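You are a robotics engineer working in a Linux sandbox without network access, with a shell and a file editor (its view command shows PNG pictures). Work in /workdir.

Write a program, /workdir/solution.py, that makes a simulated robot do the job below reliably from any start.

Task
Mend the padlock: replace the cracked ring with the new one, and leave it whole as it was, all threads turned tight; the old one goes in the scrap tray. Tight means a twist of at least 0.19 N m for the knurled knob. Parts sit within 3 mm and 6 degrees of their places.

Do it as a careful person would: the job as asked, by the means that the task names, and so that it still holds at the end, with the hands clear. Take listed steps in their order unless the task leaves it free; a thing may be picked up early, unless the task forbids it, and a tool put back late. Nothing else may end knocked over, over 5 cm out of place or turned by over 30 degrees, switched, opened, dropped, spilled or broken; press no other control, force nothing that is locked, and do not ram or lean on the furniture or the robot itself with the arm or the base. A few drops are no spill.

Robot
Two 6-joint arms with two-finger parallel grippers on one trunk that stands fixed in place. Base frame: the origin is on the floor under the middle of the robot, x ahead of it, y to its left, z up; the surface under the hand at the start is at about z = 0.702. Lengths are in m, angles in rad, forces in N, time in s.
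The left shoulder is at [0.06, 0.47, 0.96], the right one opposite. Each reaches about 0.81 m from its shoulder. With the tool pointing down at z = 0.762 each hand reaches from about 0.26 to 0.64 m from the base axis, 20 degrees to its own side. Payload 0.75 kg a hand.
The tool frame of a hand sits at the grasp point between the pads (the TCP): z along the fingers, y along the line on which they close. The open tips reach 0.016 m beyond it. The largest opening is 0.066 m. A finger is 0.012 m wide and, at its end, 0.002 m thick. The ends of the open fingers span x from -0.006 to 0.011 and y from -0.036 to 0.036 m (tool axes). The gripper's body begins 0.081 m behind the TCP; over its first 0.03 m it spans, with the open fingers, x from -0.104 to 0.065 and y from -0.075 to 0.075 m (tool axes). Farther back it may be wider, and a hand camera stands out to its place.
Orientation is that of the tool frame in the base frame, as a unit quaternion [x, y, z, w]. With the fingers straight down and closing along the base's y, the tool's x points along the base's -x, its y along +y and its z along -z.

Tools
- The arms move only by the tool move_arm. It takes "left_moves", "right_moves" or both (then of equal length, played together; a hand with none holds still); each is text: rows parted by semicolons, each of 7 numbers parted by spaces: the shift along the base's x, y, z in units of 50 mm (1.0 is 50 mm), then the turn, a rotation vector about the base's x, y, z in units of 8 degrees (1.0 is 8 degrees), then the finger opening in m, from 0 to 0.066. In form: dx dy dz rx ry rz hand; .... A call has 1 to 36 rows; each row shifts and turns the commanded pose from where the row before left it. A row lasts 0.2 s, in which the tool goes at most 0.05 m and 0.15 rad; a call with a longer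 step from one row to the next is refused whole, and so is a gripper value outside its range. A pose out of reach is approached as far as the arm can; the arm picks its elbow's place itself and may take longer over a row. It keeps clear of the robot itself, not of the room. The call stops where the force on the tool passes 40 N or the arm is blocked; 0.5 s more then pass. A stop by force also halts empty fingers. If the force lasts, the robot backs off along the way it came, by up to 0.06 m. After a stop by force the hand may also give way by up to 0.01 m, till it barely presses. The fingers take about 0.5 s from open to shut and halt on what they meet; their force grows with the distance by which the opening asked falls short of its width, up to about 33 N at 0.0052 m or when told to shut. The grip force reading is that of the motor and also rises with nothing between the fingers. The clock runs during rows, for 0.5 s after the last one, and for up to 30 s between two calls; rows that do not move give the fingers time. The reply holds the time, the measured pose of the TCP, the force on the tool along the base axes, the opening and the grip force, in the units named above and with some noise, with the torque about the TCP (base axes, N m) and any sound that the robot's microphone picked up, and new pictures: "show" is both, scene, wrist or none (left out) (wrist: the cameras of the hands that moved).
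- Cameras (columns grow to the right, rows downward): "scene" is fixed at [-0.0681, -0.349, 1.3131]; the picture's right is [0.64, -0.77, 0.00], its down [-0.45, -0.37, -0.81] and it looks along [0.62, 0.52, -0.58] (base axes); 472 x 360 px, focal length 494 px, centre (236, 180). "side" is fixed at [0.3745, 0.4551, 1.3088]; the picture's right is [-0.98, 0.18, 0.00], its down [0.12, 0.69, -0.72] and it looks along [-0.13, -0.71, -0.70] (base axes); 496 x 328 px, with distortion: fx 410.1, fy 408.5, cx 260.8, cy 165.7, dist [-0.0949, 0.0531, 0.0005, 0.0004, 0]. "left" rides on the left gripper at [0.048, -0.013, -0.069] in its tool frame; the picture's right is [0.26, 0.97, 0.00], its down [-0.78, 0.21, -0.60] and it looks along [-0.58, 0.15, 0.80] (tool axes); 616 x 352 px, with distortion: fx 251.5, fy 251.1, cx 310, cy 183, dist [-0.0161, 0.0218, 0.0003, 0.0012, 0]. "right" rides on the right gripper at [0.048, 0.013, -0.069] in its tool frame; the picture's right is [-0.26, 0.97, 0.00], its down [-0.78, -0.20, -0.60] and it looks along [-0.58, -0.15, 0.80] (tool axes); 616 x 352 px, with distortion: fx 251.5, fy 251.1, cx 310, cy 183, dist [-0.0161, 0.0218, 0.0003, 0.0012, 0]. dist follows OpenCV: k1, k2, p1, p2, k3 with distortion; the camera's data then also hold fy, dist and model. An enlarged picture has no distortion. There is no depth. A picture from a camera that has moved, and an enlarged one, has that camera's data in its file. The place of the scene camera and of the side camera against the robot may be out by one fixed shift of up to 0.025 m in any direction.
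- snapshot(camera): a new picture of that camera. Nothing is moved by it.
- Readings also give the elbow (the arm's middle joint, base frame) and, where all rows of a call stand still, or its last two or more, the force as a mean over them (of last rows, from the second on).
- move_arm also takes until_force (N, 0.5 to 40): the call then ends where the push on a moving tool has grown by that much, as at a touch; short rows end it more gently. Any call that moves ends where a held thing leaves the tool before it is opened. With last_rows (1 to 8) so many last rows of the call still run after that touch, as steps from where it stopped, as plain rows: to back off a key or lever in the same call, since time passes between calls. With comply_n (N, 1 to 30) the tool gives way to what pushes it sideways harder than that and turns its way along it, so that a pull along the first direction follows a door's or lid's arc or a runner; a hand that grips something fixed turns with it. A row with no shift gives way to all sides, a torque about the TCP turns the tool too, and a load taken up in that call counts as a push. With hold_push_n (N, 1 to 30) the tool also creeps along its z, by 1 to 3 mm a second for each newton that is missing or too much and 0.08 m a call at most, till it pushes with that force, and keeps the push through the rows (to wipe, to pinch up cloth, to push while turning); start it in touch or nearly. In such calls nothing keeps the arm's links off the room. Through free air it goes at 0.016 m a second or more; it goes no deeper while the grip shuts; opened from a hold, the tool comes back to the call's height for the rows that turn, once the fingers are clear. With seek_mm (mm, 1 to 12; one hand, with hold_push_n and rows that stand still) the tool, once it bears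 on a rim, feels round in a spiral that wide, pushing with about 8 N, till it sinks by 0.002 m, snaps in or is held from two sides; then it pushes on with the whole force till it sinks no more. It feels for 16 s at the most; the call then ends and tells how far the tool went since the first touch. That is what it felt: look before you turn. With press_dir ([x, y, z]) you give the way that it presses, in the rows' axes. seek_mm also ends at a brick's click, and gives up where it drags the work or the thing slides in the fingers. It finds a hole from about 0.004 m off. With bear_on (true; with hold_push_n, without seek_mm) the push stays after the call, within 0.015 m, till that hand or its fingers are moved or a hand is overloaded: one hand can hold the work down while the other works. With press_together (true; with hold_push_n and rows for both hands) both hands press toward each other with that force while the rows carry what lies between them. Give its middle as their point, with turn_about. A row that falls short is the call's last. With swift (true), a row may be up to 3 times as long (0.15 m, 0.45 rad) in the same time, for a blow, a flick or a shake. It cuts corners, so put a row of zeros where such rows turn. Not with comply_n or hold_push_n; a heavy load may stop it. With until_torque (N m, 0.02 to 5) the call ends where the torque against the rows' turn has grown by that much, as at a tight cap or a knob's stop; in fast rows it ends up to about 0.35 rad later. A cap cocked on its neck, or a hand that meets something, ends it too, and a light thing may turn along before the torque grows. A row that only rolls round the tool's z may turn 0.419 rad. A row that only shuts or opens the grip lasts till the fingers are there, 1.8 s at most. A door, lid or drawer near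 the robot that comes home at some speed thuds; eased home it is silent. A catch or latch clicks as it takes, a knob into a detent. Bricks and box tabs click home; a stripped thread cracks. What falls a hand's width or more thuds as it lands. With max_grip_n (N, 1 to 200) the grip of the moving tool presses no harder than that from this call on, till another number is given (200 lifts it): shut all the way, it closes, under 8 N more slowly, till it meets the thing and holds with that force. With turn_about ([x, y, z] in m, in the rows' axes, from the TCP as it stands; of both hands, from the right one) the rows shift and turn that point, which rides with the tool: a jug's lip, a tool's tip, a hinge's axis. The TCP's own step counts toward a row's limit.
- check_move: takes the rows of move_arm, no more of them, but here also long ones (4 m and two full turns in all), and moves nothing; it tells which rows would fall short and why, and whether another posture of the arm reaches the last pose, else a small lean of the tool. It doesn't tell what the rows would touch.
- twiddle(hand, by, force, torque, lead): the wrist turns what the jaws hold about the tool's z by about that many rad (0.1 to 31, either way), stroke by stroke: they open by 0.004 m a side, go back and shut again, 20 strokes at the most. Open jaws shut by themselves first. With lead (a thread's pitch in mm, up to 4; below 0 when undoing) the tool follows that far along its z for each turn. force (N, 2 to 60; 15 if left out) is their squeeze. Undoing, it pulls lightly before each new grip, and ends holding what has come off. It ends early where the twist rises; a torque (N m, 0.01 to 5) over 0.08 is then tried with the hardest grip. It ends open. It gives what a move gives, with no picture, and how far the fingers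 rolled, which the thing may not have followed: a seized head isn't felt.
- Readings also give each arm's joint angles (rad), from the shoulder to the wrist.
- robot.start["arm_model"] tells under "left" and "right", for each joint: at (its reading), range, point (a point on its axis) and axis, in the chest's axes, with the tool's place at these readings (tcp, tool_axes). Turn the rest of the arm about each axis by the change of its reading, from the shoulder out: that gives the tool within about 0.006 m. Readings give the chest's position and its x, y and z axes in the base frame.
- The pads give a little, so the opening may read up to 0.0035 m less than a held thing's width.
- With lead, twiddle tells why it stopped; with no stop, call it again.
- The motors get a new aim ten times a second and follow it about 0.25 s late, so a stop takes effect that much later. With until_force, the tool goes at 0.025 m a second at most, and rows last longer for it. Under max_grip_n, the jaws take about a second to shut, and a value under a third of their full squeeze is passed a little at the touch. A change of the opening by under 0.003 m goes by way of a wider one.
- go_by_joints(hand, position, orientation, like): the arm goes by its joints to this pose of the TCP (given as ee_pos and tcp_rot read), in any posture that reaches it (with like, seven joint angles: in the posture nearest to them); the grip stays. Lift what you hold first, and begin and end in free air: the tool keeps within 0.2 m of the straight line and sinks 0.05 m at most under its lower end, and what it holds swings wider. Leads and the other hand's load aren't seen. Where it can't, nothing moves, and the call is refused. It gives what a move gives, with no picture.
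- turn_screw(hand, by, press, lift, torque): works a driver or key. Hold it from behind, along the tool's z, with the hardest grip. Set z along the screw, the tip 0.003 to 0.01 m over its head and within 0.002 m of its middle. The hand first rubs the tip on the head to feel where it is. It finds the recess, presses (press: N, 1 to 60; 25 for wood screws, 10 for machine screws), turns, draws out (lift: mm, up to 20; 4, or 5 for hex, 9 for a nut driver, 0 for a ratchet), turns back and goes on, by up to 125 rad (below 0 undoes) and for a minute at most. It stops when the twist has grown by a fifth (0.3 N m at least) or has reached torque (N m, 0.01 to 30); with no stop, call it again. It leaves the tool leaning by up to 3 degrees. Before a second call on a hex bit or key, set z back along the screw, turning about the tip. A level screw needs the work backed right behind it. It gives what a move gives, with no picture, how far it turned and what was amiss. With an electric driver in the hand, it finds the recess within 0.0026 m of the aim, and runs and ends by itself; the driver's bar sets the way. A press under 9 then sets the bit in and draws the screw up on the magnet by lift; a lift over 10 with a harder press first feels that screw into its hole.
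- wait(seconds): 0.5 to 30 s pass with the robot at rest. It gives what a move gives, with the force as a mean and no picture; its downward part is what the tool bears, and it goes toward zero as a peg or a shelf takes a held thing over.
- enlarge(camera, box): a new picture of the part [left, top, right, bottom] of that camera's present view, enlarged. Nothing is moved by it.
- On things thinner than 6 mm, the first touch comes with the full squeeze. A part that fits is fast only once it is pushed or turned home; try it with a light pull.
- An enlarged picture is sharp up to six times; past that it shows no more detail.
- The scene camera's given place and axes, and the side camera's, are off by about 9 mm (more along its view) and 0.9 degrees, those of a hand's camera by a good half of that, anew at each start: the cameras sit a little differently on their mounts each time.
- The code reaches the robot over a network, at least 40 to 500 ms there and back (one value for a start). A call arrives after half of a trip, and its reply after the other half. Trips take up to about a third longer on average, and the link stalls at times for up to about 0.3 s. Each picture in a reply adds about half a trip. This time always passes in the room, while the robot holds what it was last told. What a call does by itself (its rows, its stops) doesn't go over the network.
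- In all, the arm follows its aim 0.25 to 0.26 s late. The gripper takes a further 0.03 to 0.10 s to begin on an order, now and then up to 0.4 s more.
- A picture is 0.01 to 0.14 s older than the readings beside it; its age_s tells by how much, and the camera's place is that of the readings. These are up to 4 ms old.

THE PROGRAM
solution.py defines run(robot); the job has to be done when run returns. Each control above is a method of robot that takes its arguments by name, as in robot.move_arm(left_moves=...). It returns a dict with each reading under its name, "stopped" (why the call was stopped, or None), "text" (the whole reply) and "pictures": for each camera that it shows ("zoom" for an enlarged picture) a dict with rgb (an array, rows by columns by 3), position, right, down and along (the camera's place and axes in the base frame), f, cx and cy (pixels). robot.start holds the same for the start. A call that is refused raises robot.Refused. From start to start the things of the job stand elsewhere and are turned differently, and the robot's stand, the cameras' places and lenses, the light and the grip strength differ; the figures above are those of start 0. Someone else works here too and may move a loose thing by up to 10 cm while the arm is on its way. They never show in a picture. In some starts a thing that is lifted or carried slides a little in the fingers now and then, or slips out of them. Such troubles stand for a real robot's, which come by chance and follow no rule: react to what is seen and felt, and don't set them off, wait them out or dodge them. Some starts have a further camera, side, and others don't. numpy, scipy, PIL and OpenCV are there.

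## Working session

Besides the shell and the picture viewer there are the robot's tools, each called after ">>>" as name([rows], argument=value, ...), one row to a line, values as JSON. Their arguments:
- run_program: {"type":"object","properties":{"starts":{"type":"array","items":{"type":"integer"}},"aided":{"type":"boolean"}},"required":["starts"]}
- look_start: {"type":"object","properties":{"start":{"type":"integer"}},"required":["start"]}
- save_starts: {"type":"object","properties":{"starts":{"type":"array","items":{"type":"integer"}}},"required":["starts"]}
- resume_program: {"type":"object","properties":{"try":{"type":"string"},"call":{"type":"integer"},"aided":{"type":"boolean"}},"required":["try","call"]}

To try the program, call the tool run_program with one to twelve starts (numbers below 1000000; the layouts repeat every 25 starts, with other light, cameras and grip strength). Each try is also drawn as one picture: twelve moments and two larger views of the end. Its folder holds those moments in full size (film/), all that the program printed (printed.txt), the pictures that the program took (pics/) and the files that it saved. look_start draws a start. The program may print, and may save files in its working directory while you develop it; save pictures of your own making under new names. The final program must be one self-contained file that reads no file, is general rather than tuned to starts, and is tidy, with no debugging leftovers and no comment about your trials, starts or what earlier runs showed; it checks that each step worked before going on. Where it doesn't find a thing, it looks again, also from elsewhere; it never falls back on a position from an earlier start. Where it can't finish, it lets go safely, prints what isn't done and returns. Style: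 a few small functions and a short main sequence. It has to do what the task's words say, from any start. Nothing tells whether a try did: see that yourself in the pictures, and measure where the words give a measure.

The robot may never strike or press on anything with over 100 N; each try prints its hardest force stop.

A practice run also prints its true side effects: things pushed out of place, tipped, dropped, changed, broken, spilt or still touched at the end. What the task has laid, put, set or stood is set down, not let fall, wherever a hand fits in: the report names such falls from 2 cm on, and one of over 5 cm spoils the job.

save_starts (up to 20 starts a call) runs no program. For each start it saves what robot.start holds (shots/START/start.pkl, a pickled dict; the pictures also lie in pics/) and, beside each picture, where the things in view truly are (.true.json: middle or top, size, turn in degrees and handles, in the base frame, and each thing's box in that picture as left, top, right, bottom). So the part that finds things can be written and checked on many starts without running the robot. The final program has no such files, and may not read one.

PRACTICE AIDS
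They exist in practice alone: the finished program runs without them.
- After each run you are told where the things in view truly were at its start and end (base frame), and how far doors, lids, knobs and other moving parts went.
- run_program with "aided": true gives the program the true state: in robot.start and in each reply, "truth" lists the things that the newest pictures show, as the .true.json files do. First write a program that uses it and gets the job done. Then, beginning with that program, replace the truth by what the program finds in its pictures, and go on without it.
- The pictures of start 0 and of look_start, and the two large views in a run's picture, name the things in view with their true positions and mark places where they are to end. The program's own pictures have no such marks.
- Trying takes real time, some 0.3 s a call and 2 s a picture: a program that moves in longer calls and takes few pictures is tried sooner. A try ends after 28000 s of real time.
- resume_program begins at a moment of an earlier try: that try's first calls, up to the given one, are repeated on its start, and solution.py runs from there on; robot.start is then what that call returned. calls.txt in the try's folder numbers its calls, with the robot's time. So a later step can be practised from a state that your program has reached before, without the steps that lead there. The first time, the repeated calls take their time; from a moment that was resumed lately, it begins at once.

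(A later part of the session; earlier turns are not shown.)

```bash
cd /workdir && cat dev/p4_bench.py
```

```text
# ---------------------------------------------------------------- the bench: what lies where

HOVER = 0.038
ABOUT = np.arange(-180, 180, 15) * DEG
FLAT = spread(.005, .005, .0004, .005, .005, .1)
ATTITUDES = [spun(yaw) @ pitched(tilt * DEG) for tilt, step in ((0, 24), (22, 3), (90, 1), (180, 24)) for yaw in ABOUT[::step]]
AGAIN = spread(.002, .002, .002, .04, .04, .04)
ASKEW = spread(.005, .005, .005, .2, .2, .2)
GRIPPED = spread(.003, .001, .003, .02, .1, .03)


class Thing:
    """A loose thing. Its seat is its pose on the padlock; held is its pose in the tool frame while it is gripped."""

    def __init__(self, name, shape, seat=(0, 0, 0), pinch=(0, 0, 0), turns=np.arange(0, 360, 6) * DEG):
        self.name, self.shape, self.held, self.lost, self.read = name, shape, None, False, False
        self.seat = self.pose = pose(np.array(seat) * MM)
        self.leeway, self.least_credit = 1.5 * MM + shape.size[2] / 13, 0.3 if shape is KNOB else 0.45
        self.attitudes = ATTITUDES if shape in (KNOB, RING) else [spun(yaw) for yaw in ABOUT / 2]
        self.grasp = DOWN @ pose(np.array(pinch) * -MM)
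        self.grasps = np.array([spun(turn) @ pitched(pitch) @ self.grasp @ pose([0, 0, -4 * MM * abs(np.sin(2 * pitch))])
                                for turn in turns for pitch in np.arange(-180, 180, 5) * DEG])


@functools.lru_cache(8)
def hand_points(opening):
    """Points all over the fingers, the camera and the gripper's body, in the tool frame."""
    points = [carry(at, np.linspace(shape.points[:, None], shape.points, 7).reshape(-1, 3)) for shape, at in fingers(opening)]
    body, camera = np.mgrid[-104:66:13, -75:76:15, -81:-80], np.mgrid[36:73:12, -36:37:12, -55:-54]
    return np.unique(np.vstack(points + [grid.reshape(3, -1).T * MM for grid in (body, camera)]).round(4), axis=0)


class Bench:
    """What is known of the things on the table, kept up to date by looking from the working arm."""

    def __init__(self, robot):
        self.robot, self.arms, self.frame = robot, [Arm(robot, name) for name in ('left', 'right')], np.eye(4)
        self.arm, self.seeks = None, 0
        self.knob, self.plate, self.old, self.new, self.tray = self.things = [
            Thing('knob', KNOB, (0, 0, 80), (0.8, 0, 9)), Thing('end plate', PLATE, (19, 0, 65), (3.5, 0, 14), (0, np.pi)),
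            Thing('cracked ring', RING, (0, 0, 54), (3.5, 0, 13.5)), Thing('new ring', RING, (0, 0, 54), (3.5, 0, 13)),
            Thing('scrap tray', TRAY)]

    @property
    def load(self):
        return [thing for thing in self.things if thing.held is not None]

    @property
    def free_arms(self):
        return [self.arm] if self.load else self.arms

    def hand_and_load(self, opening):
        """Points all over the hand and what it holds, in the tool frame."""
        loads = [carry(t.held, t.shape.points * [k, k, 1.5]) for t in self.load for k in (.2, .6, 1)]
        return np.vstack([hand_points(opening)] + loads)

    def bodies(self, *without):
        """Shape, pose and margin of everything on the table but the given things."""
        for thing in self.load:
            thing.pose = self.arm.tool @ thing.held
        loose = [(shape, t.pose, MM * (4 if t is self.tray else 1)) for t in self.things if not t.lost and t not in without
                 for shape in (TRAY_WALLS if t is self.tray else [t.shape])]
        return loose + [(shape, self.frame, 0.5 * MM) for shape in FRAME if FRAME not in without]

    def clearance(self, tool, points, *without):
        """Room between points on the tool and all but the given things; more is asked for far from the fingertips."""
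        placed = carry(tool, points)
        low = placed[:, 2] < max(0.115, placed[:, 2].min() + MM)
        return (distance(placed[low], self.bodies(*without) + GROUND) - 7 * MM * ramp(points[low, 2], .01, -.04)).min()

    def fits(self, arm, tool, thing, gape, room):
        """Whether the hand has that room at a pose, opened by gape more than the thing, and the arm can take it there."""
        return self.clearance(tool, hand_points(thing.shape.size[1] + gape), thing) > room and arm.inverse(tool) is not None

    def sunk(self, thing, T):
        """The pose T, let down from a little higher onto what is under it."""
        T, bodies, sole = raised(T, 0.02), self.bodies(thing) + GROUND, thing.shape.points @ T[:3, :3].T * [0.8, 0.8, 1]
        for _ in range(20):
            T = raised(T, -max(distance(T[:3, 3] + sole, bodies).min(), 0))
        return T

    def rest(self, thing, T):
        """The pose T, laid flat or on its side, whichever is nearer, on what is under it."""
        axis, tilt = np.cross([0, 0, 1], T[:3, 2]), lean(T)
        return self.sunk(thing, moved(T, np.r_[0, 0, 0, axis / (norm(axis) + 1e-9) * (round(tilt / QUARTER) * QUARTER - tilt)]))

    def solid(self, thing, T):
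        """From 1 where a thing at pose T just touches other things to 0 where it floats or reaches into them."""
        room = distance(carry(T, np.vstack([thing.shape.points, thing.shape.core])), self.bodies(thing) + GROUND).min()
        return ramp(room, -6 * MM, -3.5 * MM) * ramp(room, 9 * MM, 5 * MM)

    def travel(self, T):
        """Go to T by the joints, rising as far as the things on the way need."""
        arm, goal = self.arm, self.arm.reach(T)
        points = self.hand_and_load(max(arm.opening, arm.grip))
        way, up, lifts = np.linspace(arm.q, goal, 25), np.array([0, -.012, 0, 0, .012, 0]), np.zeros(25)
        for k, q in enumerate(way):
            while lifts[k] < 40 and self.clearance(arm.tool_at(q + lifts[k] * up), points, *self.load) < 8 * MM:
                lifts[k] += 1
        lifts = np.max([np.r_[lifts[1:], 0], lifts, np.r_[0, lifts[:-1]]], axis=0)
        lifts = np.minimum(np.maximum.accumulate(lifts), np.maximum.accumulate(lifts[::-1])[::-1])
        way = np.vstack([arm.q, way + lifts[:, None] * up, goal])
        steps = np.array([gap(arm.tool_at(a), arm.tool_at(b)) for a, b in zip(way, way[1:])])
        rows = np.r_[0, np.cumsum(np.maximum(norm(steps[:, :3], axis=1) / .022, norm(steps[:, 3:], axis=1) / .11) + 1e-6)]
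        at = np.r_[np.arange(rows[-1] - .75, 0, -1)[::-1], max(rows[-1] - .25, 0), rows[-1]]
        arm.follow(np.transpose([np.interp(at, rows, joint) for joint in way.T]))

    def viewpoint(self, arm, point, away, azimuth):
        """Cost and tool pose of the arm's best view down onto a point from one side, the fingers at least that far away."""
        tools = np.array([pose(point, [0, 0, yaw]) @ pitched(tilt) @ DOWN @ pose([side * far - .02, 0, -far]) for yaw in ABOUT
                          for tilt in np.arange(-40, 41, 8) * DEG for far in (away, away + .04, away + .08) for side in (0, .4)])
        rays = (tools @ arm.mount)[:, :3, 3] - point
        off = norm(rays / norm(rays, axis=1)[:, None] - (spun(azimuth) @ pitched(28 * DEG))[:3, 2], axis=1)
        cost = np.where(rays[:, 2] > 0.6 * norm(rays, axis=1), 0.5 * arm.effort(tools) + 2 * off + 4 * norm(rays, axis=1), np.inf)
        for k in np.argsort(cost)[:np.isfinite(cost).sum()]:
            sight = distance(np.linspace(point, point + rays[k], 30)[8:], self.bodies(*self.things)).min()
            if sight > 0.015 < self.clearance(tools[k], self.hand_and_load(OPEN), *self.load) and arm.inverse(tools[k]) is not None:
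                return cost[k] + (arm is not self.arm), tools[k]
        return np.inf, None

    def face(self, point, away, azimuth):
        """Turn a hand's camera on a point from one side; gives whether that could be done."""
        options = [(*self.viewpoint(arm, point, away, azimuth), arm) for arm in self.free_arms]
        _, tool, arm = min(options, key=lambda option: option[0])
        if tool is not None:
            self.employ(arm)
            arm.grip = 0 if self.load else OPEN
            self.travel(tool)
        return tool is not None

    def look(self):
        """A whole picture from the hand, with the arm's errors and the pose of the padlock's frame corrected by it."""
        pic = self.arm.picture()
        if self.arm.sight_board(pic, self.bodies()):
            self.arm.posed(pic, self.bodies(FRAME))
            step, _, share = fit(pic, [(s, np.eye(4)) for s in FRAME], self.frame, spread(.001, .001, *[1e-5] * 3, .02), 4)
            if share > 0.6:
                self.frame = self.frame @ pose(step[:3], step[3:])
            NOTE('frame', T=self.frame, share=share)  #dev
        return pic

    def close_up(self, thing, at, fill):
        """A picture in which a thing at a place fills about that much of the height, as far as enlarging helps."""
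        pic = self.look()
        zoom = min(fill * norm(pic.pose[:3, 3] - at) * pic.size[1] / pic.f / (0.085 if thing is self.knob else thing.shape.size[0]), 2.5)
        return self.arm.posed(self.arm.picture(at, zoom) if zoom > 1.25 else pic, self.bodies(thing))

    def note(self, thing, T, pic):
        """Take a thing to be at pose T, where the picture has shown it."""
        lettered = read_letters(pic, T, thing.read and not thing.lost) if thing is self.new else None
        thing.read = thing.read and not thing.lost or lettered is not None
        thing.pose, thing.lost = T if lettered is None else lettered, False

    def inspect(self, thing, doubt=None):
        """Correct the pose of a thing that has to be about where it is believed to be."""
        self.bodies()
        pic = self.close_up(thing, thing.pose[:3, 3], 0.6)
        if thing.held is not None:
            tries = [(thing.pose, GRIPPED, self.arm.tool, 1)]
        elif doubt is None:
            tries = [(self.rest(thing, thing.pose), FLAT, np.eye(4), 1.15), (thing.pose, ASKEW, np.eye(4), 1)]
        else:
            tries = [(thing.pose, doubt, np.eye(4), 1)]
        fits = [(*refine(pic, thing.shape, start, doubt, 10, axes), favour) for T, doubt, axes, favour in tries
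                for start in (T, slide(pic, thing.shape, T, 7 * MM))]
        score, T, _ = max(fits, key=lambda found: found[0] * found[2])
        NOTE('inspect', thing=thing.name, step=gap(thing.pose, T), share=score, T=T)  #dev
        if score < thing.least_credit:
            thing.lost = True
            raise Trouble('the %s is not where it should be' % thing.name)
        self.note(thing, T, pic)
        if thing.held is not None:
            thing.held = inv(self.arm.tool) @ thing.pose
            NOTE('held', step=gap(inv(thing.grasp), thing.held))  #dev

    def identify(self, thing, pics, at):
        """Credit and pose of the thing near a place, in whatever attitude, as all the pictures together show it best."""
        shape, fits = thing.shape, []
        starts = [self.sunk(thing, pose(at) @ turn) for turn in thing.attitudes] + [self.frame @ thing.seat]
        for pic in pics:
            seeds = [refine(pic, shape, slide(pic, shape, T, 0.028), ASKEW) for T in starts]
            for score, T in sorted(seeds, key=lambda seed: -seed[0])[:5]:
                others = [other for other in pics if other is not pic]
                ray = gap(T, pic.pose)[:3] * np.linspace(-0.12, 0.12, 41)[:, None]
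                T = pose(ray[sum((credit(other, shape, T, MM, ray) for other in others), -norm(ray, axis=1)).argmax()]) @ T
                for other in others:
                    more, T = refine(other, shape, T, AGAIN, 5)
                    score += more
                fits.append((score / len(pics) * (self.solid(thing, T) if others else 1), T))
        return max(fits, key=lambda found: found[0])

    def seek(self, thing, at):
        """Look at a place from three sides; gives whether the thing is there."""
        pics = []
        for azimuth in np.arange(3) * 120 * DEG + self.seeks:
            if self.face(at, 0.03 + thing.shape.size[0], azimuth):
                pics.append(self.close_up(thing, at, 0.35))
        self.seeks += 1
        if len(pics) < 2:
            return False
        SEEK(self, thing, pics, at)  #dev
        score, T = self.identify(thing, pics, at)
        NOTE('inspect', thing=thing.name, share=score, T=T)  #dev
        if score > thing.least_credit + 0.1:
            self.note(thing, T, pics[-1])
        return not thing.lost

    def likely(self, thing, pics):
        """The few likeliest poses of a thing on the table."""
        turns = ABOUT / 2 if thing in (self.plate, self.tray) else [0]
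        return itertools.islice(match(pics, thing.shape, [0, 0, 4 * MM], (.25, .35), turns), 4)

    def guesses(self, thing):
        """Where to look for a lost thing: under its last place, then where views from high up suggest, then on the padlock."""
        if thing.pose is not None:
            yield thing.pose
        for arm in self.free_arms:
            self.employ(arm)
            pics, arm.grip = [], 0 if self.load else OPEN
            for tool, earlier in zip(self.lookout(arm), arm.views):
                self.travel(tool)
                pics.append(arm.posed(self.look(), self.bodies()))
                pics[-1].earlier = arm.posed(earlier, arm.viewed)
            SEEK(self, thing, pics, None)  #dev
            yield from self.likely(thing, pics)
            yield raised(self.plate.seat, 0.01)

    def find(self, thing):
        """Search for a thing if it is lost."""
        if thing.lost and thing.held is None:
            if not any(self.seek(thing, self.sunk(thing, guess)[:3, 3]) for guess in self.guesses(thing)):
                raise Trouble('the %s is not to be found' % thing.name)

    def lookout(self, arm):
        """Tool poses high over the board from which an arm's camera sees all round it."""
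        side = np.sign(arm.shoulder[1])
        back = arm.shoulder * [1, 1, 0] * max(1 - 0.6 / norm(arm.shoulder[:2]), 0)
        return [hand(back + [x, y * side, z], yaw * DEG * side)
                for x, y, z, yaw in ((-.1, .01, .2, -15), (-.03, .02, .15, 70), (-.03, .06, .15, -100))]

    def retire(self):
        """Take both hands well clear of the table."""
        if self.arm:
            self.travel(self.lookout(self.arm)[0])
        for arm in self.arms:
            arm.jump(arm.reach(inv(arm.board) @ hand([.33, .42 * np.sign(arm.pivots[0][1]), 1.03])))
        self.arm = None

    def employ(self, arm):
        """Bring this arm over the board, with the other out of the way."""
        if arm is not self.arm:
            self.retire()
            arm.jump(arm.reach(self.lookout(arm)[0]))
            self.arm = arm
        if not arm.views:
            self.calibrate(arm)

    def calibrate(self, arm):
        """Learn an arm's errors from views of its fingers and of the board; the views are kept to show later changes."""
        views, doubt = [], None
        for tool in self.lookout(arm):
            self.travel(tool)
            views.append(arm.picture())
            if doubt is None:
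                arm.sight_fingers(views[0], 16, 6 * MM)
                doubt = arm.doubt
                arm.sight_board(views[0], [], 25, 25 * MM)
        for reach in (16, 8):
            self.sketch(views)
            arm.doubt = doubt
            seen = [arm.sight_board(pic, self.bodies(), reach) for pic in views]
        NOTE('calibrated', seen=seen)  #dev
        if not any(seen):
            raise Trouble('the %s hand does not see the board' % arm.name)
        arm.views, arm.viewed = views, self.bodies()

    def sketch(self, pics):
        """Note the likeliest places of tray and new ring, unless an arm has looked the board over already."""
        for thing in () if any(arm.views for arm in self.arms) else (self.tray, self.new):
            thing.pose = next(self.likely(thing, [self.arm.posed(pic, self.bodies(thing)) for pic in pics]), None)
            thing.lost = thing.pose is None

    def survey(self):
        """Find the board from all cameras, then the tray and the new ring from the nearer hand."""
        if self.arm:
            self.retire()
        pics = [Picture(self.robot.snapshot(camera=name)['pictures'][name])
                for name in ('scene', 'side') if name in self.robot.start['pictures']]
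        for arm in self.arms:
            arm.assume(np.eye(4))
            pics.append(arm.picture())
        board = next(match(pics, BOARD, [.45, 0, .712], (.35, .35), np.arange(-90, 90, 6) * DEG), None)
        if board is None:
            self.retire()
            raise Trouble('the board is not to be seen')
        for arm in self.arms:
            arm.assume(board)
        self.arms.sort(key=lambda arm: norm(arm.shoulder))
        self.employ(self.arms[0])
        for thing in self.tray, self.new:
            thing.lost = True
            self.find(thing)
        return True
```

```bash
cd /workdir && cat dev/p5_job.py; cat dev/devhead.py dev/devtail.py
```

```text
# ---------------------------------------------------------------- handling

GAPE = 14 * MM          # how much wider than a thing the fingers come down round it
RELEASE = 6 * MM        # and how much wider they open to let it go
ROOM = 1.5 * MM         # what the fingers keep from other things
PLATE_WEIGHT = 1.7      # N


def easiest(bench, arm, thing, tools, cost, gape, room=ROOM):
    """The first pose of the cheapest row of tool poses at all of which the arm's hand fits, or None."""
    cost = cost + arm.effort(tools).sum(axis=1) + 0.02 * norm(tools[:, 0] - arm.tool, axis=(1, 2))
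    for row in tools[np.argsort(cost)[:min(np.isfinite(cost).sum(), 800)]]:
        if all(bench.fits(arm, tool, thing, gape, room) for tool in row):
            return row[0]
    return None


def choose_grasp(bench, thing, goal):
    """Employ an arm that can take a thing and give its tool pose; if there is one, a grasp that also suits the goal."""
    ways = ([thing.pose, goal], [thing.pose])[goal is None:]
    for room, places, arm, gape in itertools.product((ROOM, 0, -ROOM), ways, bench.arms, (GAPE, RELEASE)):
        tool = easiest(bench, arm, thing, np.array(places) @ thing.grasps[:, None], -1.5 * lean(thing.grasps), gape, room)
        if tool is not None:
            bench.employ(arm)
            arm.grip = thing.shape.size[1] + gape
            return tool
    thing.lost = True
    raise Trouble('the %s cannot be reached' % thing.name)


def approach(bench, thing, choose):
    """Hover over the tool pose that choose gives, if any, and look at the thing, till that pose stays as it is."""
    for looks in range(4):
        tool = choose()
        if tool is None or looks and norm(gap(bench.arm.tool, raised(tool, HOVER)) * [1, 1, .2, .03, .03, .03]) < 0.012:
            return tool
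        bench.travel(raised(tool, HOVER))
        bench.inspect(thing)
    raise Trouble('the %s is not seen clearly' % thing.name)


def close_on(arm, thing, tool):
    """Come down round a thing and shut the fingers; they have to stay at its height and as far apart as it is wide."""
    arm.settle(raised(tool, thing.shape.size[2] + 3 * MM), 2 * MM, 5 * MM)
    arm.settle(tool, level=thing.leeway - MM)
    arm.set_grip(0)
    NOTE('closed', miss=gap(arm.tool, tool), opening=arm.opening)  #dev
    if not holds(arm, thing) or abs(gap(arm.tool, tool)[2]) > thing.leeway:
        raise Trouble('the fingers did not meet the %s squarely' % thing.name)


def holds(arm, thing):
    return abs(arm.opening - thing.shape.size[1]) < 4.5 * MM


def take_hold(bench, thing):
    thing.held = inv(bench.arm.tool) @ thing.pose
    thing.held[1, 3], bench.arm.burden = 0, PLATE_WEIGHT * (thing is bench.plate)


def comes_off(arm):
    """Pull lightly on what is gripped; if the padlock's weight hangs on it, let it back."""
    start, aim = arm.tool, arm.aim
    for height in (5 * MM, 9 * MM):
        arm.glide(raised(start, height), free=False)
        NOTE('pull', step=gap(start, arm.tool), pull=arm.pull)  #dev
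        if arm.pull > 4.6 + arm.burden / 2:
            arm.send(np.linspace(arm.aim, aim, 3))
            return False
    return True


def lift(bench, thing):
    bench.arm.glide(raised(bench.arm.tool, HOVER - 5 * MM), 0.03)
    NOTE('lifted', pull=bench.arm.pull)  #dev
    bench.inspect(thing)


def pick(bench, thing, goal=None):
    """Take a thing and lift it clear, unless it is in the hand already."""
    if thing.held is None:
        tool = approach(bench, thing, lambda: choose_grasp(bench, thing, goal))
        NOTE('pick', T=thing.pose, tool=tool)  #dev
        close_on(bench.arm, thing, tool)
        take_hold(bench, thing)
        if not comes_off(bench.arm):
            thing.held = None
            raise Trouble('the %s sticks' % thing.name)
        lift(bench, thing)


def let_go(bench, thing):
    """Open the fingers, draw back, and see where the thing has come to lie."""
    arm = bench.arm
    thing.pose, thing.held = arm.tool @ thing.held, None
    arm.set_grip(arm.opening + (GAPE if bench.fits(arm, raised(arm.tool, 4 * MM), thing, GAPE, 0) else RELEASE))
    arm.glide(raised(arm.tool, HOVER))
    bench.inspect(thing)


def stances(thing):
    """Poses in which the hand can stand the held thing on the origin."""
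    poses = np.array([spun(yaw) @ pitched(tilt) @ DOWN @ thing.held for yaw in ABOUT for tilt in np.arange(-45, 50, 5) * DEG])
    poses[:, :3, 3] = np.outer((poses[:, 2, :3] @ thing.shape.points.T).min(axis=1), [0, 0, -1])
    return poses


def choose_place(bench, thing, places, cost, gape):
    """Tool pose that brings the held thing, as upright as may be, to the best of the given poses; or None."""
    tools = places @ inv(thing.held)
    return easiest(bench, bench.arm, thing, tools.reshape(-1, 1, 4, 4), (cost + 5 * lean(places)).ravel(), gape)


def set_down(bench, thing, tool):
    NOTE('set down', T=tool @ thing.held, tool=tool)  #dev
    bench.arm.settle(raised(tool, 22 * MM), 2 * MM, 4 * MM)
    bench.arm.glide(raised(tool, 8 * MM))
    if bench.arm.lower(raised(tool, -MM)) > 8 * MM:
        raise Trouble('something is under the %s' % thing.name)
    let_go(bench, thing)


def lay_by(bench, thing, bound_for=(0, 0, 0)):
    """Set the held thing down on a free part of the board, within reach of the arm nearest to where it is bound."""
    cell, grid = 5 * MM, square(0.2, 5 * MM)
    taken = bench.bodies(thing) + GROUND[:1] + [(TRAY, bench.tray.pose)] * (not bench.tray.lost)
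    room = np.minimum(distance(grid + [0, 0, cell], taken), (BOARD.size / 2 - abs(grid))[..., :2].min(axis=-1) + cell)
    room -= thing.shape.size[1] / 2
    spots = grid[::2, ::2][room[::2, ::2] > 6 * MM]
    places = np.array([pose(spot) for spot in spots])[:, None] @ stances(thing)
    ends = [places[..., :2, 3] + places[..., :2, 0] * side * np.diff(thing.shape.size[:2]) / 2 for side in (1, -1)]
    room = np.min([room[tuple(np.moveaxis(np.rint(end / cell).astype(int) + len(grid) // 2, -1, 0))] for end in ends], axis=0)
    shoulder = min((arm.shoulder for arm in bench.arms), key=lambda point: norm(point - bound_for))
    remote = norm(spots, axis=1) + ramp(norm((spots - shoulder)[:, :2], axis=1), 0.55, 0.7)
    cost = np.where(room > 6 * MM, 0.5 * ramp(room, 0.025, 0) + remote[:, None], np.inf)
    tool = choose_place(bench, thing, places, cost, GAPE + RELEASE)
    if tool is None:
        raise Trouble('there is no room to set the %s down' % thing.name)
    bench.travel(raised(tool, HOVER))
    set_down(bench, thing, tool)


def slip_on(bench, thing, seat):
    """Lower the held thing over the spindle to its seat, feeling round in a spiral where it bears on something."""
    arm, left = bench.arm, STUD_TOP + thing.shape.size[2] / 2 - seat[2, 3] + MM
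    bench.travel(raised(seat, left + 16 * MM) @ inv(thing.held))
    bench.inspect(thing)
    for k in range(6):
        tool = pose(0.3 * MM * k * spun(2.4 * k)[:3, 0]) @ bench.frame @ seat @ inv(thing.held)
        arm.settle(raised(tool, left + 3.5 * MM), 0.7 * MM)
        left = arm.lower(tool)
        if left < 3 * MM:
            return
    bench.look(); scene(bench)  #dev
    raise Trouble('the %s does not go over the spindle' % thing.name)


def recover(bench):
    """After a trouble: see whether the hand still holds its load, and draw back."""
    arm = bench.arm
    for thing in bench.load:
        if not holds(arm, thing):
            thing.pose, thing.held, thing.lost = arm.tool @ thing.held, None, True
    if not bench.load:
        arm.set_grip(min(arm.opening + RELEASE, OPEN))
    for _ in range(2 * (arm.tool[2, 3] < 0.13)):
        arm.nudge(np.r_[0, 0, 0.022, 0, 0, 0], free=False)
    arm.jump(arm.q)


# ---------------------------------------------------------------- the thread

STROKE = 5.2                        # rad that the wrist rolls at a go
RISE = 1.25 * MM * STROKE / (2 * np.pi)
THREAD = 8 * MM                     # how far the knob runs on the spindle
TIGHT = 0.19 + 0.1                  # N m, with what the wrist's friction adds to the reading
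STIFF = 0.11                        # and what a knob that runs freely stays under
UPRIGHT = spread(*[.002] * 3, *[1e-4] * 3)


def on_spindle(knob):
    return knob.held is None and norm(gap(knob.pose, raised(knob.seat, THREAD / 2))[:3]) < THREAD and lean(knob.pose) < 0.2


def on_knob(bench, at, roll):
    """Tool pose that grips the upright knob at a place, the wrist rolled that far."""
    outward = at - bench.arm.shoulder
    return pose(at, [0, 0, np.arctan2(outward[1], outward[0]) + roll]) @ bench.knob.grasp


def grip_knob(bench, roll):
    """Grip the knob on the spindle with the wrist rolled that far."""
    bench.employ(bench.arms[0])
    arm, knob = bench.arm, bench.knob
    arm.grip, knob.pose = KNOB.size[1] + GAPE, pose(knob.pose[:3, 3])
    above = raised(on_knob(bench, knob.pose[:3, 3], roll), 0.03)
    if norm(gap(arm.tool, above)[:3]) < 0.012 and lean(arm.tool) > 175 * DEG:
        arm.roll((arm.inverse(above) - arm.q) @ arm.leftward)
    else:
        bench.travel(above)
    bench.inspect(knob, UPRIGHT)
    close_on(arm, knob, on_knob(bench, knob.pose[:3, 3], roll))


def leave_knob(arm):
    arm.roll(0)
    arm.set_grip(KNOB.size[1] + GAPE)
    arm.glide(raised(arm.tool, 0.03))


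def wandered(arm, start):
    """Whether the fingers have slid sideways, as they do on a knob that doesn't turn with them."""
    return norm(gap(start, arm.tool)[:2]) > 4 * MM


def unscrew(bench, knob):
    for _ in range(14):
        grip_knob(bench, -STROKE / 2)
        arm, start = bench.arm, bench.arm.tool
        arm.roll(0.4, pace=0.1)
        NOTE('loosen', twist=arm.twist, step=gap(start, arm.tool))  #dev
        if -arm.twist < STIFF and not wandered(arm, start):
            arm.roll(STROKE - 0.4)
            knob.pose = raised(knob.pose, RISE)
            take_hold(bench, knob)
            if knob.pose[2, 3] - knob.seat[2, 3] > THREAD - 1.5 * RISE and comes_off(arm):
                return lift(bench, knob)
            knob.held = None
        leave_knob(arm)
    raise Trouble('the knob does not come off')


def start_thread(bench, knob):
    pick(bench, knob)
    if knob.lost or lean(knob.held) < 175 * DEG or abs(knob.held[0, 3] - MM) > 2.5 * MM:
        return lay_by(bench, knob)
    knob.held = pose(knob.held[:3, 3]) @ DOWN
    slip_on(bench, knob, on_knob(bench, knob.seat[:3, 3] + [0, 0, THREAD], STROKE / 2) @ inv(knob.grasp))
    bench.arm.roll(-STROKE, pressing=True)
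    knob.pose = bench.arm.tool @ knob.held
    NOTE('started', T=knob.pose)  #dev
    if not comes_off(bench.arm):
        knob.held = None
        leave_knob(bench.arm)


def tighten(arm):
    """Turn the gripped knob on in steps, small ones once it resists; gives whether two readings in a row showed it tight."""
    start, twists, turned = arm.tool, [0, 0], 0
    while turned < STROKE and min(twists[-2:]) < TIGHT and not wandered(arm, start):
        step = 0.02 if max(twists[-5:]) > STIFF else 0.18
        arm.send([arm.aim - step * arm.leftward] * 2)
        twists.append(arm.twist)
        turned += step
    NOTE('twists', twists=np.round(twists[2:], 2).tolist(), step=gap(start, arm.tool))  #dev
    return min(twists[-2:]) >= TIGHT


def wind_on(bench, knob):
    """Turn the knob on, stroke by stroke, till it is tight."""
    for _ in range(14):
        grip_knob(bench, STROKE / 2)
        far = knob.pose[2, 3] - knob.seat[2, 3] > 2.6 * RISE
        bench.arm.roll(-STROKE * far, until_torque=STIFF)
        tight = not far and tighten(bench.arm)
        leave_knob(bench.arm)
        if tight:
            return
    raise Trouble('the knob does not get tight')


# ---------------------------------------------------------------- the steps; each is repeated till it sees its work done

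def on_padlock(bench, thing):
    return distance(carry(thing.pose, thing.shape.points), bench.bodies(*bench.things)).min() < 0.01


def set_aside(bench, thing):
    bench.find(thing)
    if thing.held is None and not on_padlock(bench, thing):
        return True
    if thing is bench.knob and on_spindle(thing):
        unscrew(bench, thing)
    pick(bench, thing)
    lay_by(bench, thing)


def scrap(bench, ring):
    def in_tray():
        return choose_place(bench, ring, pose(carry(tray.pose, [0, 0, -6 * MM])) @ stances(ring), 0, RELEASE)

    tray = bench.tray
    bench.find(ring)
    bench.find(tray)
    if ring.held is None and distance(ring.pose[:3, 3], [(TRAY, tray.pose)]) < 0:
        return True
    pick(bench, ring, None if on_padlock(bench, ring) else pose(gap(ring.pose, tray.pose)[:3]) @ ring.pose)
    tool = approach(bench, tray, in_tray)
    if tool is None:
        return lay_by(bench, ring, tray.pose[:3, 3])
    set_down(bench, ring, tool)


def fit_on(bench, thing):
    bench.find(thing)
    miss = gap(thing.pose, bench.frame @ thing.seat)
    NOTE('seated', miss=miss)  #dev
    if thing.held is None and norm(miss[:3]) < 2.5 * MM and norm(miss[3:]) < 4 * DEG:
        return True
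    pick(bench, thing, raised(thing.seat, 2 * MM))
    tool = thing.seat @ inv(thing.held)
    if thing.lost or lean(tool) < 122 * DEG or not bench.fits(bench.arm, raised(tool, 4 * MM), thing, RELEASE, -ROOM):
        return lay_by(bench, thing)
    slip_on(bench, thing, thing.seat)
    let_go(bench, thing)


def screw_on(bench, knob):
    bench.find(knob)
    if not on_spindle(knob):
        return start_thread(bench, knob)
    wind_on(bench, knob)
    bench.inspect(knob, UPRIGHT)
    return norm(gap(knob.pose, bench.frame @ knob.seat)[:3]) < 2.5 * MM


def scene(b,p=(0,0,.07),cam='scene',z=6):  #dev
    pic=Picture(b.robot.start['pictures'][cam]);u=pic.project(carry(b.arm.board,p));W,H=pic.size  #dev
    b.robot.enlarge(camera=cam,box=[int(u[0]-W/2/z),int(u[1]-H/2/z),int(u[0]+W/2/z),int(u[1]+H/2/z)])  #dev


def withdraw(bench):
    for thing in bench.load:
        lay_by(bench, thing)
    bench.retire()
    return True


def persist(bench, step, *things):
    """Repeat a step till it finds its work done; gives whether it did."""
    troubled = False
    for _ in range(10):
        NOTE('STEP', step=step.__name__, thing=' '.join(t.name for t in things)); SAVE(bench, step, things)  #dev
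        try:
            if troubled and bench.arm:
                recover(bench)
            troubled = False
            if step(bench, *things):
                return True
        except (Trouble, bench.robot.Refused) as trouble:
            print('Trouble: %s' % trouble)
            NOTE('TROUBLE', why=str(trouble))  #dev
            troubled = True
    return False


def run(robot):
    bench = Bench(robot)
    RESTORE(bench)  #dev
    job = [('find the parts', Bench.survey),
           ('take off the knob', set_aside, bench.knob),
           ('take off the end plate', set_aside, bench.plate),
           ('scrap the cracked ring', scrap, bench.old),
           ('fit the new ring', fit_on, bench.new),
           ('put the end plate back', fit_on, bench.plate),
           ('screw the knob tight', screw_on, bench.knob)]
    while SKIP(job[0][1], job[0][2:]): job.pop(0)  #dev
    while job and persist(bench, *job[0][1:]):
        job.pop(0)
    persist(bench, withdraw)
    print('Not done: ' + ', '.join(words for words, *_ in job) if job else 'The padlock is mended.')
import pickle, traceback
_LOG=[]
class Rec:
    def __init__(s,robot):
        s.robot=robot; s.start=robot.start; s.Refused=robot.Refused; s.resumed=robot.start['time']>1
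        if s.resumed: s.start=pickle.load(open('/workdir/runs/%s/log.pkl'%open('/workdir/dev/resume.txt').read().split()[0],'rb'))[0][2]
        _LOG.append(('start',{},s.start))
    def __getattr__(s,n):
        f=getattr(s.robot,n)
        def g(**k):
            r=f(**k); _LOG.append((n,k,r)); return r
        return g
def NOTE(n,**k): _LOG.append(('note',k,{'text':n}))
def DEBUG(pic,pixels,good): _LOG.append(('dots',dict(pixels=pixels.astype('f'),good=good),{'text':''}))
def TRUTH(name):
    for n,k,r in _LOG[::-1]:
        for t in r.get('truth') or []:
            if t['name']==name: return t
_SKIP=[]
def _plain(d): return {k:v for k,v in d.items() if k not in('robot','lens','reply','shape','grasps','grasp','seat','arms','arm','things','knob','plate','old','new','tray','survey','views','viewed','attitudes','least_credit','leeway')}
def SAVE(b,step,things):
    import copy
    views={a.name:[dict(p.__dict__,bodies=[],streaks={}) for p in a.views] for a in b.arms}
    _LOG.append(('dots0',dict(views=views,viewed={a.name:[(_SHAPES().index(s),T,m) for s,T,m in a.viewed] for a in b.arms},**copy.deepcopy(dict(step=(step.__name__,[t.name for t in things]),bench=_plain(b.__dict__),arm=b.arm and b.arm.name,arms=[_plain(a.__dict__) for a in b.arms],things=[_plain(t.__dict__) for t in b.things]))),{'text':''}))
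def _SHAPES(): return [BOARD,POCKET,TRAY,RING,PLATE,KNOB]+TRAY_WALLS+FRAME+FINGERS+KNUCKLES
def RESTORE(b):
    if not b.robot.resumed: return False
    run,call=open('/workdir/dev/resume.txt').read().split();c=0;S=None
    L=pickle.load(open('/workdir/runs/%s/log.pkl'%run,'rb'));c=L[0][1].get('first',0)
    for n,k,r in L[1:]:
        if n not in('note','dots','dots0'): c+=1
        if n=='dots0' and c==int(call) and 'step' in k: S=k
    _LOG[0][1]['first']=int(call)
    b.__dict__.update(S['bench']);b.arm=[a for a in b.arms if a.name==S['arm']][0]
    b.arms.sort(key=lambda a:a.name!=S['arms'][0]['name'])
    for o,d in zip(b.arms+b.things,S['arms']+S['things']): o.__dict__.update({k:v for k,v in d.items() if k not in('sag','weight')})
    for a in b.arms:
        a.viewed=[(_SHAPES()[i],T,m) for i,T,m in S['viewed'][a.name]]
        for d in (S['views'] or {}).get(a.name,[]):
            p=Picture.__new__(Picture);p.__dict__.update(d);a.views.append(p)
    _SKIP.append(S['step']);return True
def SKIP(step,things):
    if _SKIP and _SKIP[0]==(step.__name__,[t.name for t in things]): _SKIP.clear()
    return bool(_SKIP)
def _pp(p): return p and dict(p.__dict__,rgb=p.rgb.astype('f2'),streaks={},earlier=_pp(p.earlier),bodies=[(_SHAPES().index(s),P,m) for s,P,m in p.bodies])
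def SEEK(b,thing,pics,at):
    import copy
    _LOG.append(('dots0',dict(seek=thing.name,at=at,pics=[_pp(p) for p in pics],frame=b.frame,things=copy.deepcopy([_plain(t.__dict__) for t in b.things])),{'text':''}))

_run=run
def run(robot):
    try: _run(Rec(robot))
    except Exception as e: print('CRASH',repr(e),[(f.name,f.lineno) for f in traceback.extract_tb(e.__traceback__)][2:])
    finally: pickle.dump(_LOG,open('log.pkl','wb'))
```

```bash
cd /workdir && ls dev dev/loc runs | head -150; cat dev/ev1.py; cat l.sh; cat dev/lib.py 2>/dev/null | head -60
```

```text
dev:
T4.pkl
T4b.pkl
ba.py
c1.py
c2.py
c3.py
cal6.pkl
calls.py
devhead.py
devtail.py
ed.py
ev1.py
ev2.py
ev3.py
exp2.py
exp3.py
exp4.py
exp5.py
exp_base.py
grab.py
jlog.py
loc
log.py
lows.py
mock.py
moves.py
off.py
old_core.py
p1_shapes.py
p2_vision.py
p3_arm.py
p4_bench.py
p5_job.py
pulls.py
resume.txt
rp.py
show.py
slips.py
util.py
v10
v18
v19
v22
v7
x1.py
x2.py
x3.py
x4.py
x5.py

dev/loc:
18.0.pkl
18.1.pkl
18.2.pkl
18.20.pkl
18.22.pkl
18.7.pkl
19.0.pkl
19.11.pkl
19.13.pkl
19.19.pkl
19.23.pkl
19.3.pkl
19.4.pkl
19.6.pkl
19.7.pkl
19.8.pkl
22.11.pkl
22.18.pkl
22.19.pkl
22.22.pkl
22.3.pkl

runs:
003_start0
004_start2
005_start7
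006_start0
006_start1
006_start11
006_start14
006_start18
006_start19
006_start20
006_start21
006_start23
006_start4
006_start6
006_start8
007_start3
007_start7
008_start2
008_start20
008_start3
008_start7
009_start2
010_start2
010_start20
010_start3
010_start7
011_start20
012_start20
013_start20
014_start20
015_start20
016_start20
017_start20
018_start0
018_start1
018_start2
018_start20
018_start22
018_start7
019_start0
019_start11
019_start13
019_start18
019_start19
019_start22
019_start23
019_start3
019_start4
019_start6
019_start7
019_start8
020_start23
021_start23
022_start11
022_start18
022_start19
022_start22
022_start23
022_start3
022_start6
022_start8
exec(open('/workdir/dev/off.py').read())
NAMES={2:['scrap tray'],3:['new ring','cracked ring'],4:['end plate'],5:['knurled knob']}
def cases(names):
    for n in names:
        B=None
        for p in problems(n):
            if 'mending board' in p['truth']: B=np.r_[p['truth']['mending board']['centre'][:2],.712]
            if B is None: continue
            T=p['res'][1];c=[(norm(T[:3,3]-(p['truth'][m]['centre']-B)),m) for m in NAMES[p['shape']] if m in p['truth']]
            p['miss'],p['who']=min(c) if c else (1,None);p['B']=B
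            yield p
def oriented(pic,shape,T,s=1.0):
    pts,nr=outline(pic,T,shape);k=pic.sees(pts)
    if k.sum()<12: return [0]*4
    px,nr=pic.project(pts[k]),nr[k];grain=max(1,pic.f/400)
    im=cv2.GaussianBlur(np.sqrt(pic.rgb+10),(0,0),s*grain)
    gx,gy=[cv2.Sobel(im,-1,*d)/8*grain for d in((1,0),(0,1))]
    at=(px[:,None]+np.array([-1,0,1])[:,None]*nr[:,None]*grain).astype('f')
    gx,gy=[cv2.remap(g,at,None,cv2.INTER_LINEAR) for g in(gx,gy)]
    n=nr[:,None,None]
    a=norm(gx*n[...,0]+gy*n[...,1],axis=-1);b=norm(gx*n[...,1]-gy*n[...,0],axis=-1)
    return [((a*a-b*b)/(a*a+b*b+e*e)).max(1).mean() for e in(.05,.1,.2)]+[(((a*a).sum(1)-(b*b).sum(1))/((a*a+b*b).sum(1)+.03)).mean()]
if __name__=='__main__':
  R=[]
  for p in cases(sys.argv[1:]):
    if .004<p['miss']<.01: continue
    R.append([p['shape'],p['miss']<.004,p['held'],p['res'][0]]+oriented(p['pic'],SH()[p['shape']],p['res'][1]))
  R=np.array(R)
  for s in (2,3,4,5):
    for j in range(3,8):
        P=R[(R[:,0]==s)&(R[:,1]==1)&(R[:,2]==0),j];N=R[(R[:,0]==s)&(R[:,1]==0),j]
        print(NAMES[s][0],j,len(P),np.percentile(P,[0,3,10,50]).round(2),len(N),np.percentile(N,[50,75,90,100]).round(2) if len(N) else '')
#!/bin/bash
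python3 /workdir/dev/log.py "$@" | grep -v '# follow\|# learn\|frame T\|# lower ' | sed 's/move_arm //; s/  */ /g' | cut -c1-${W:-190}
```

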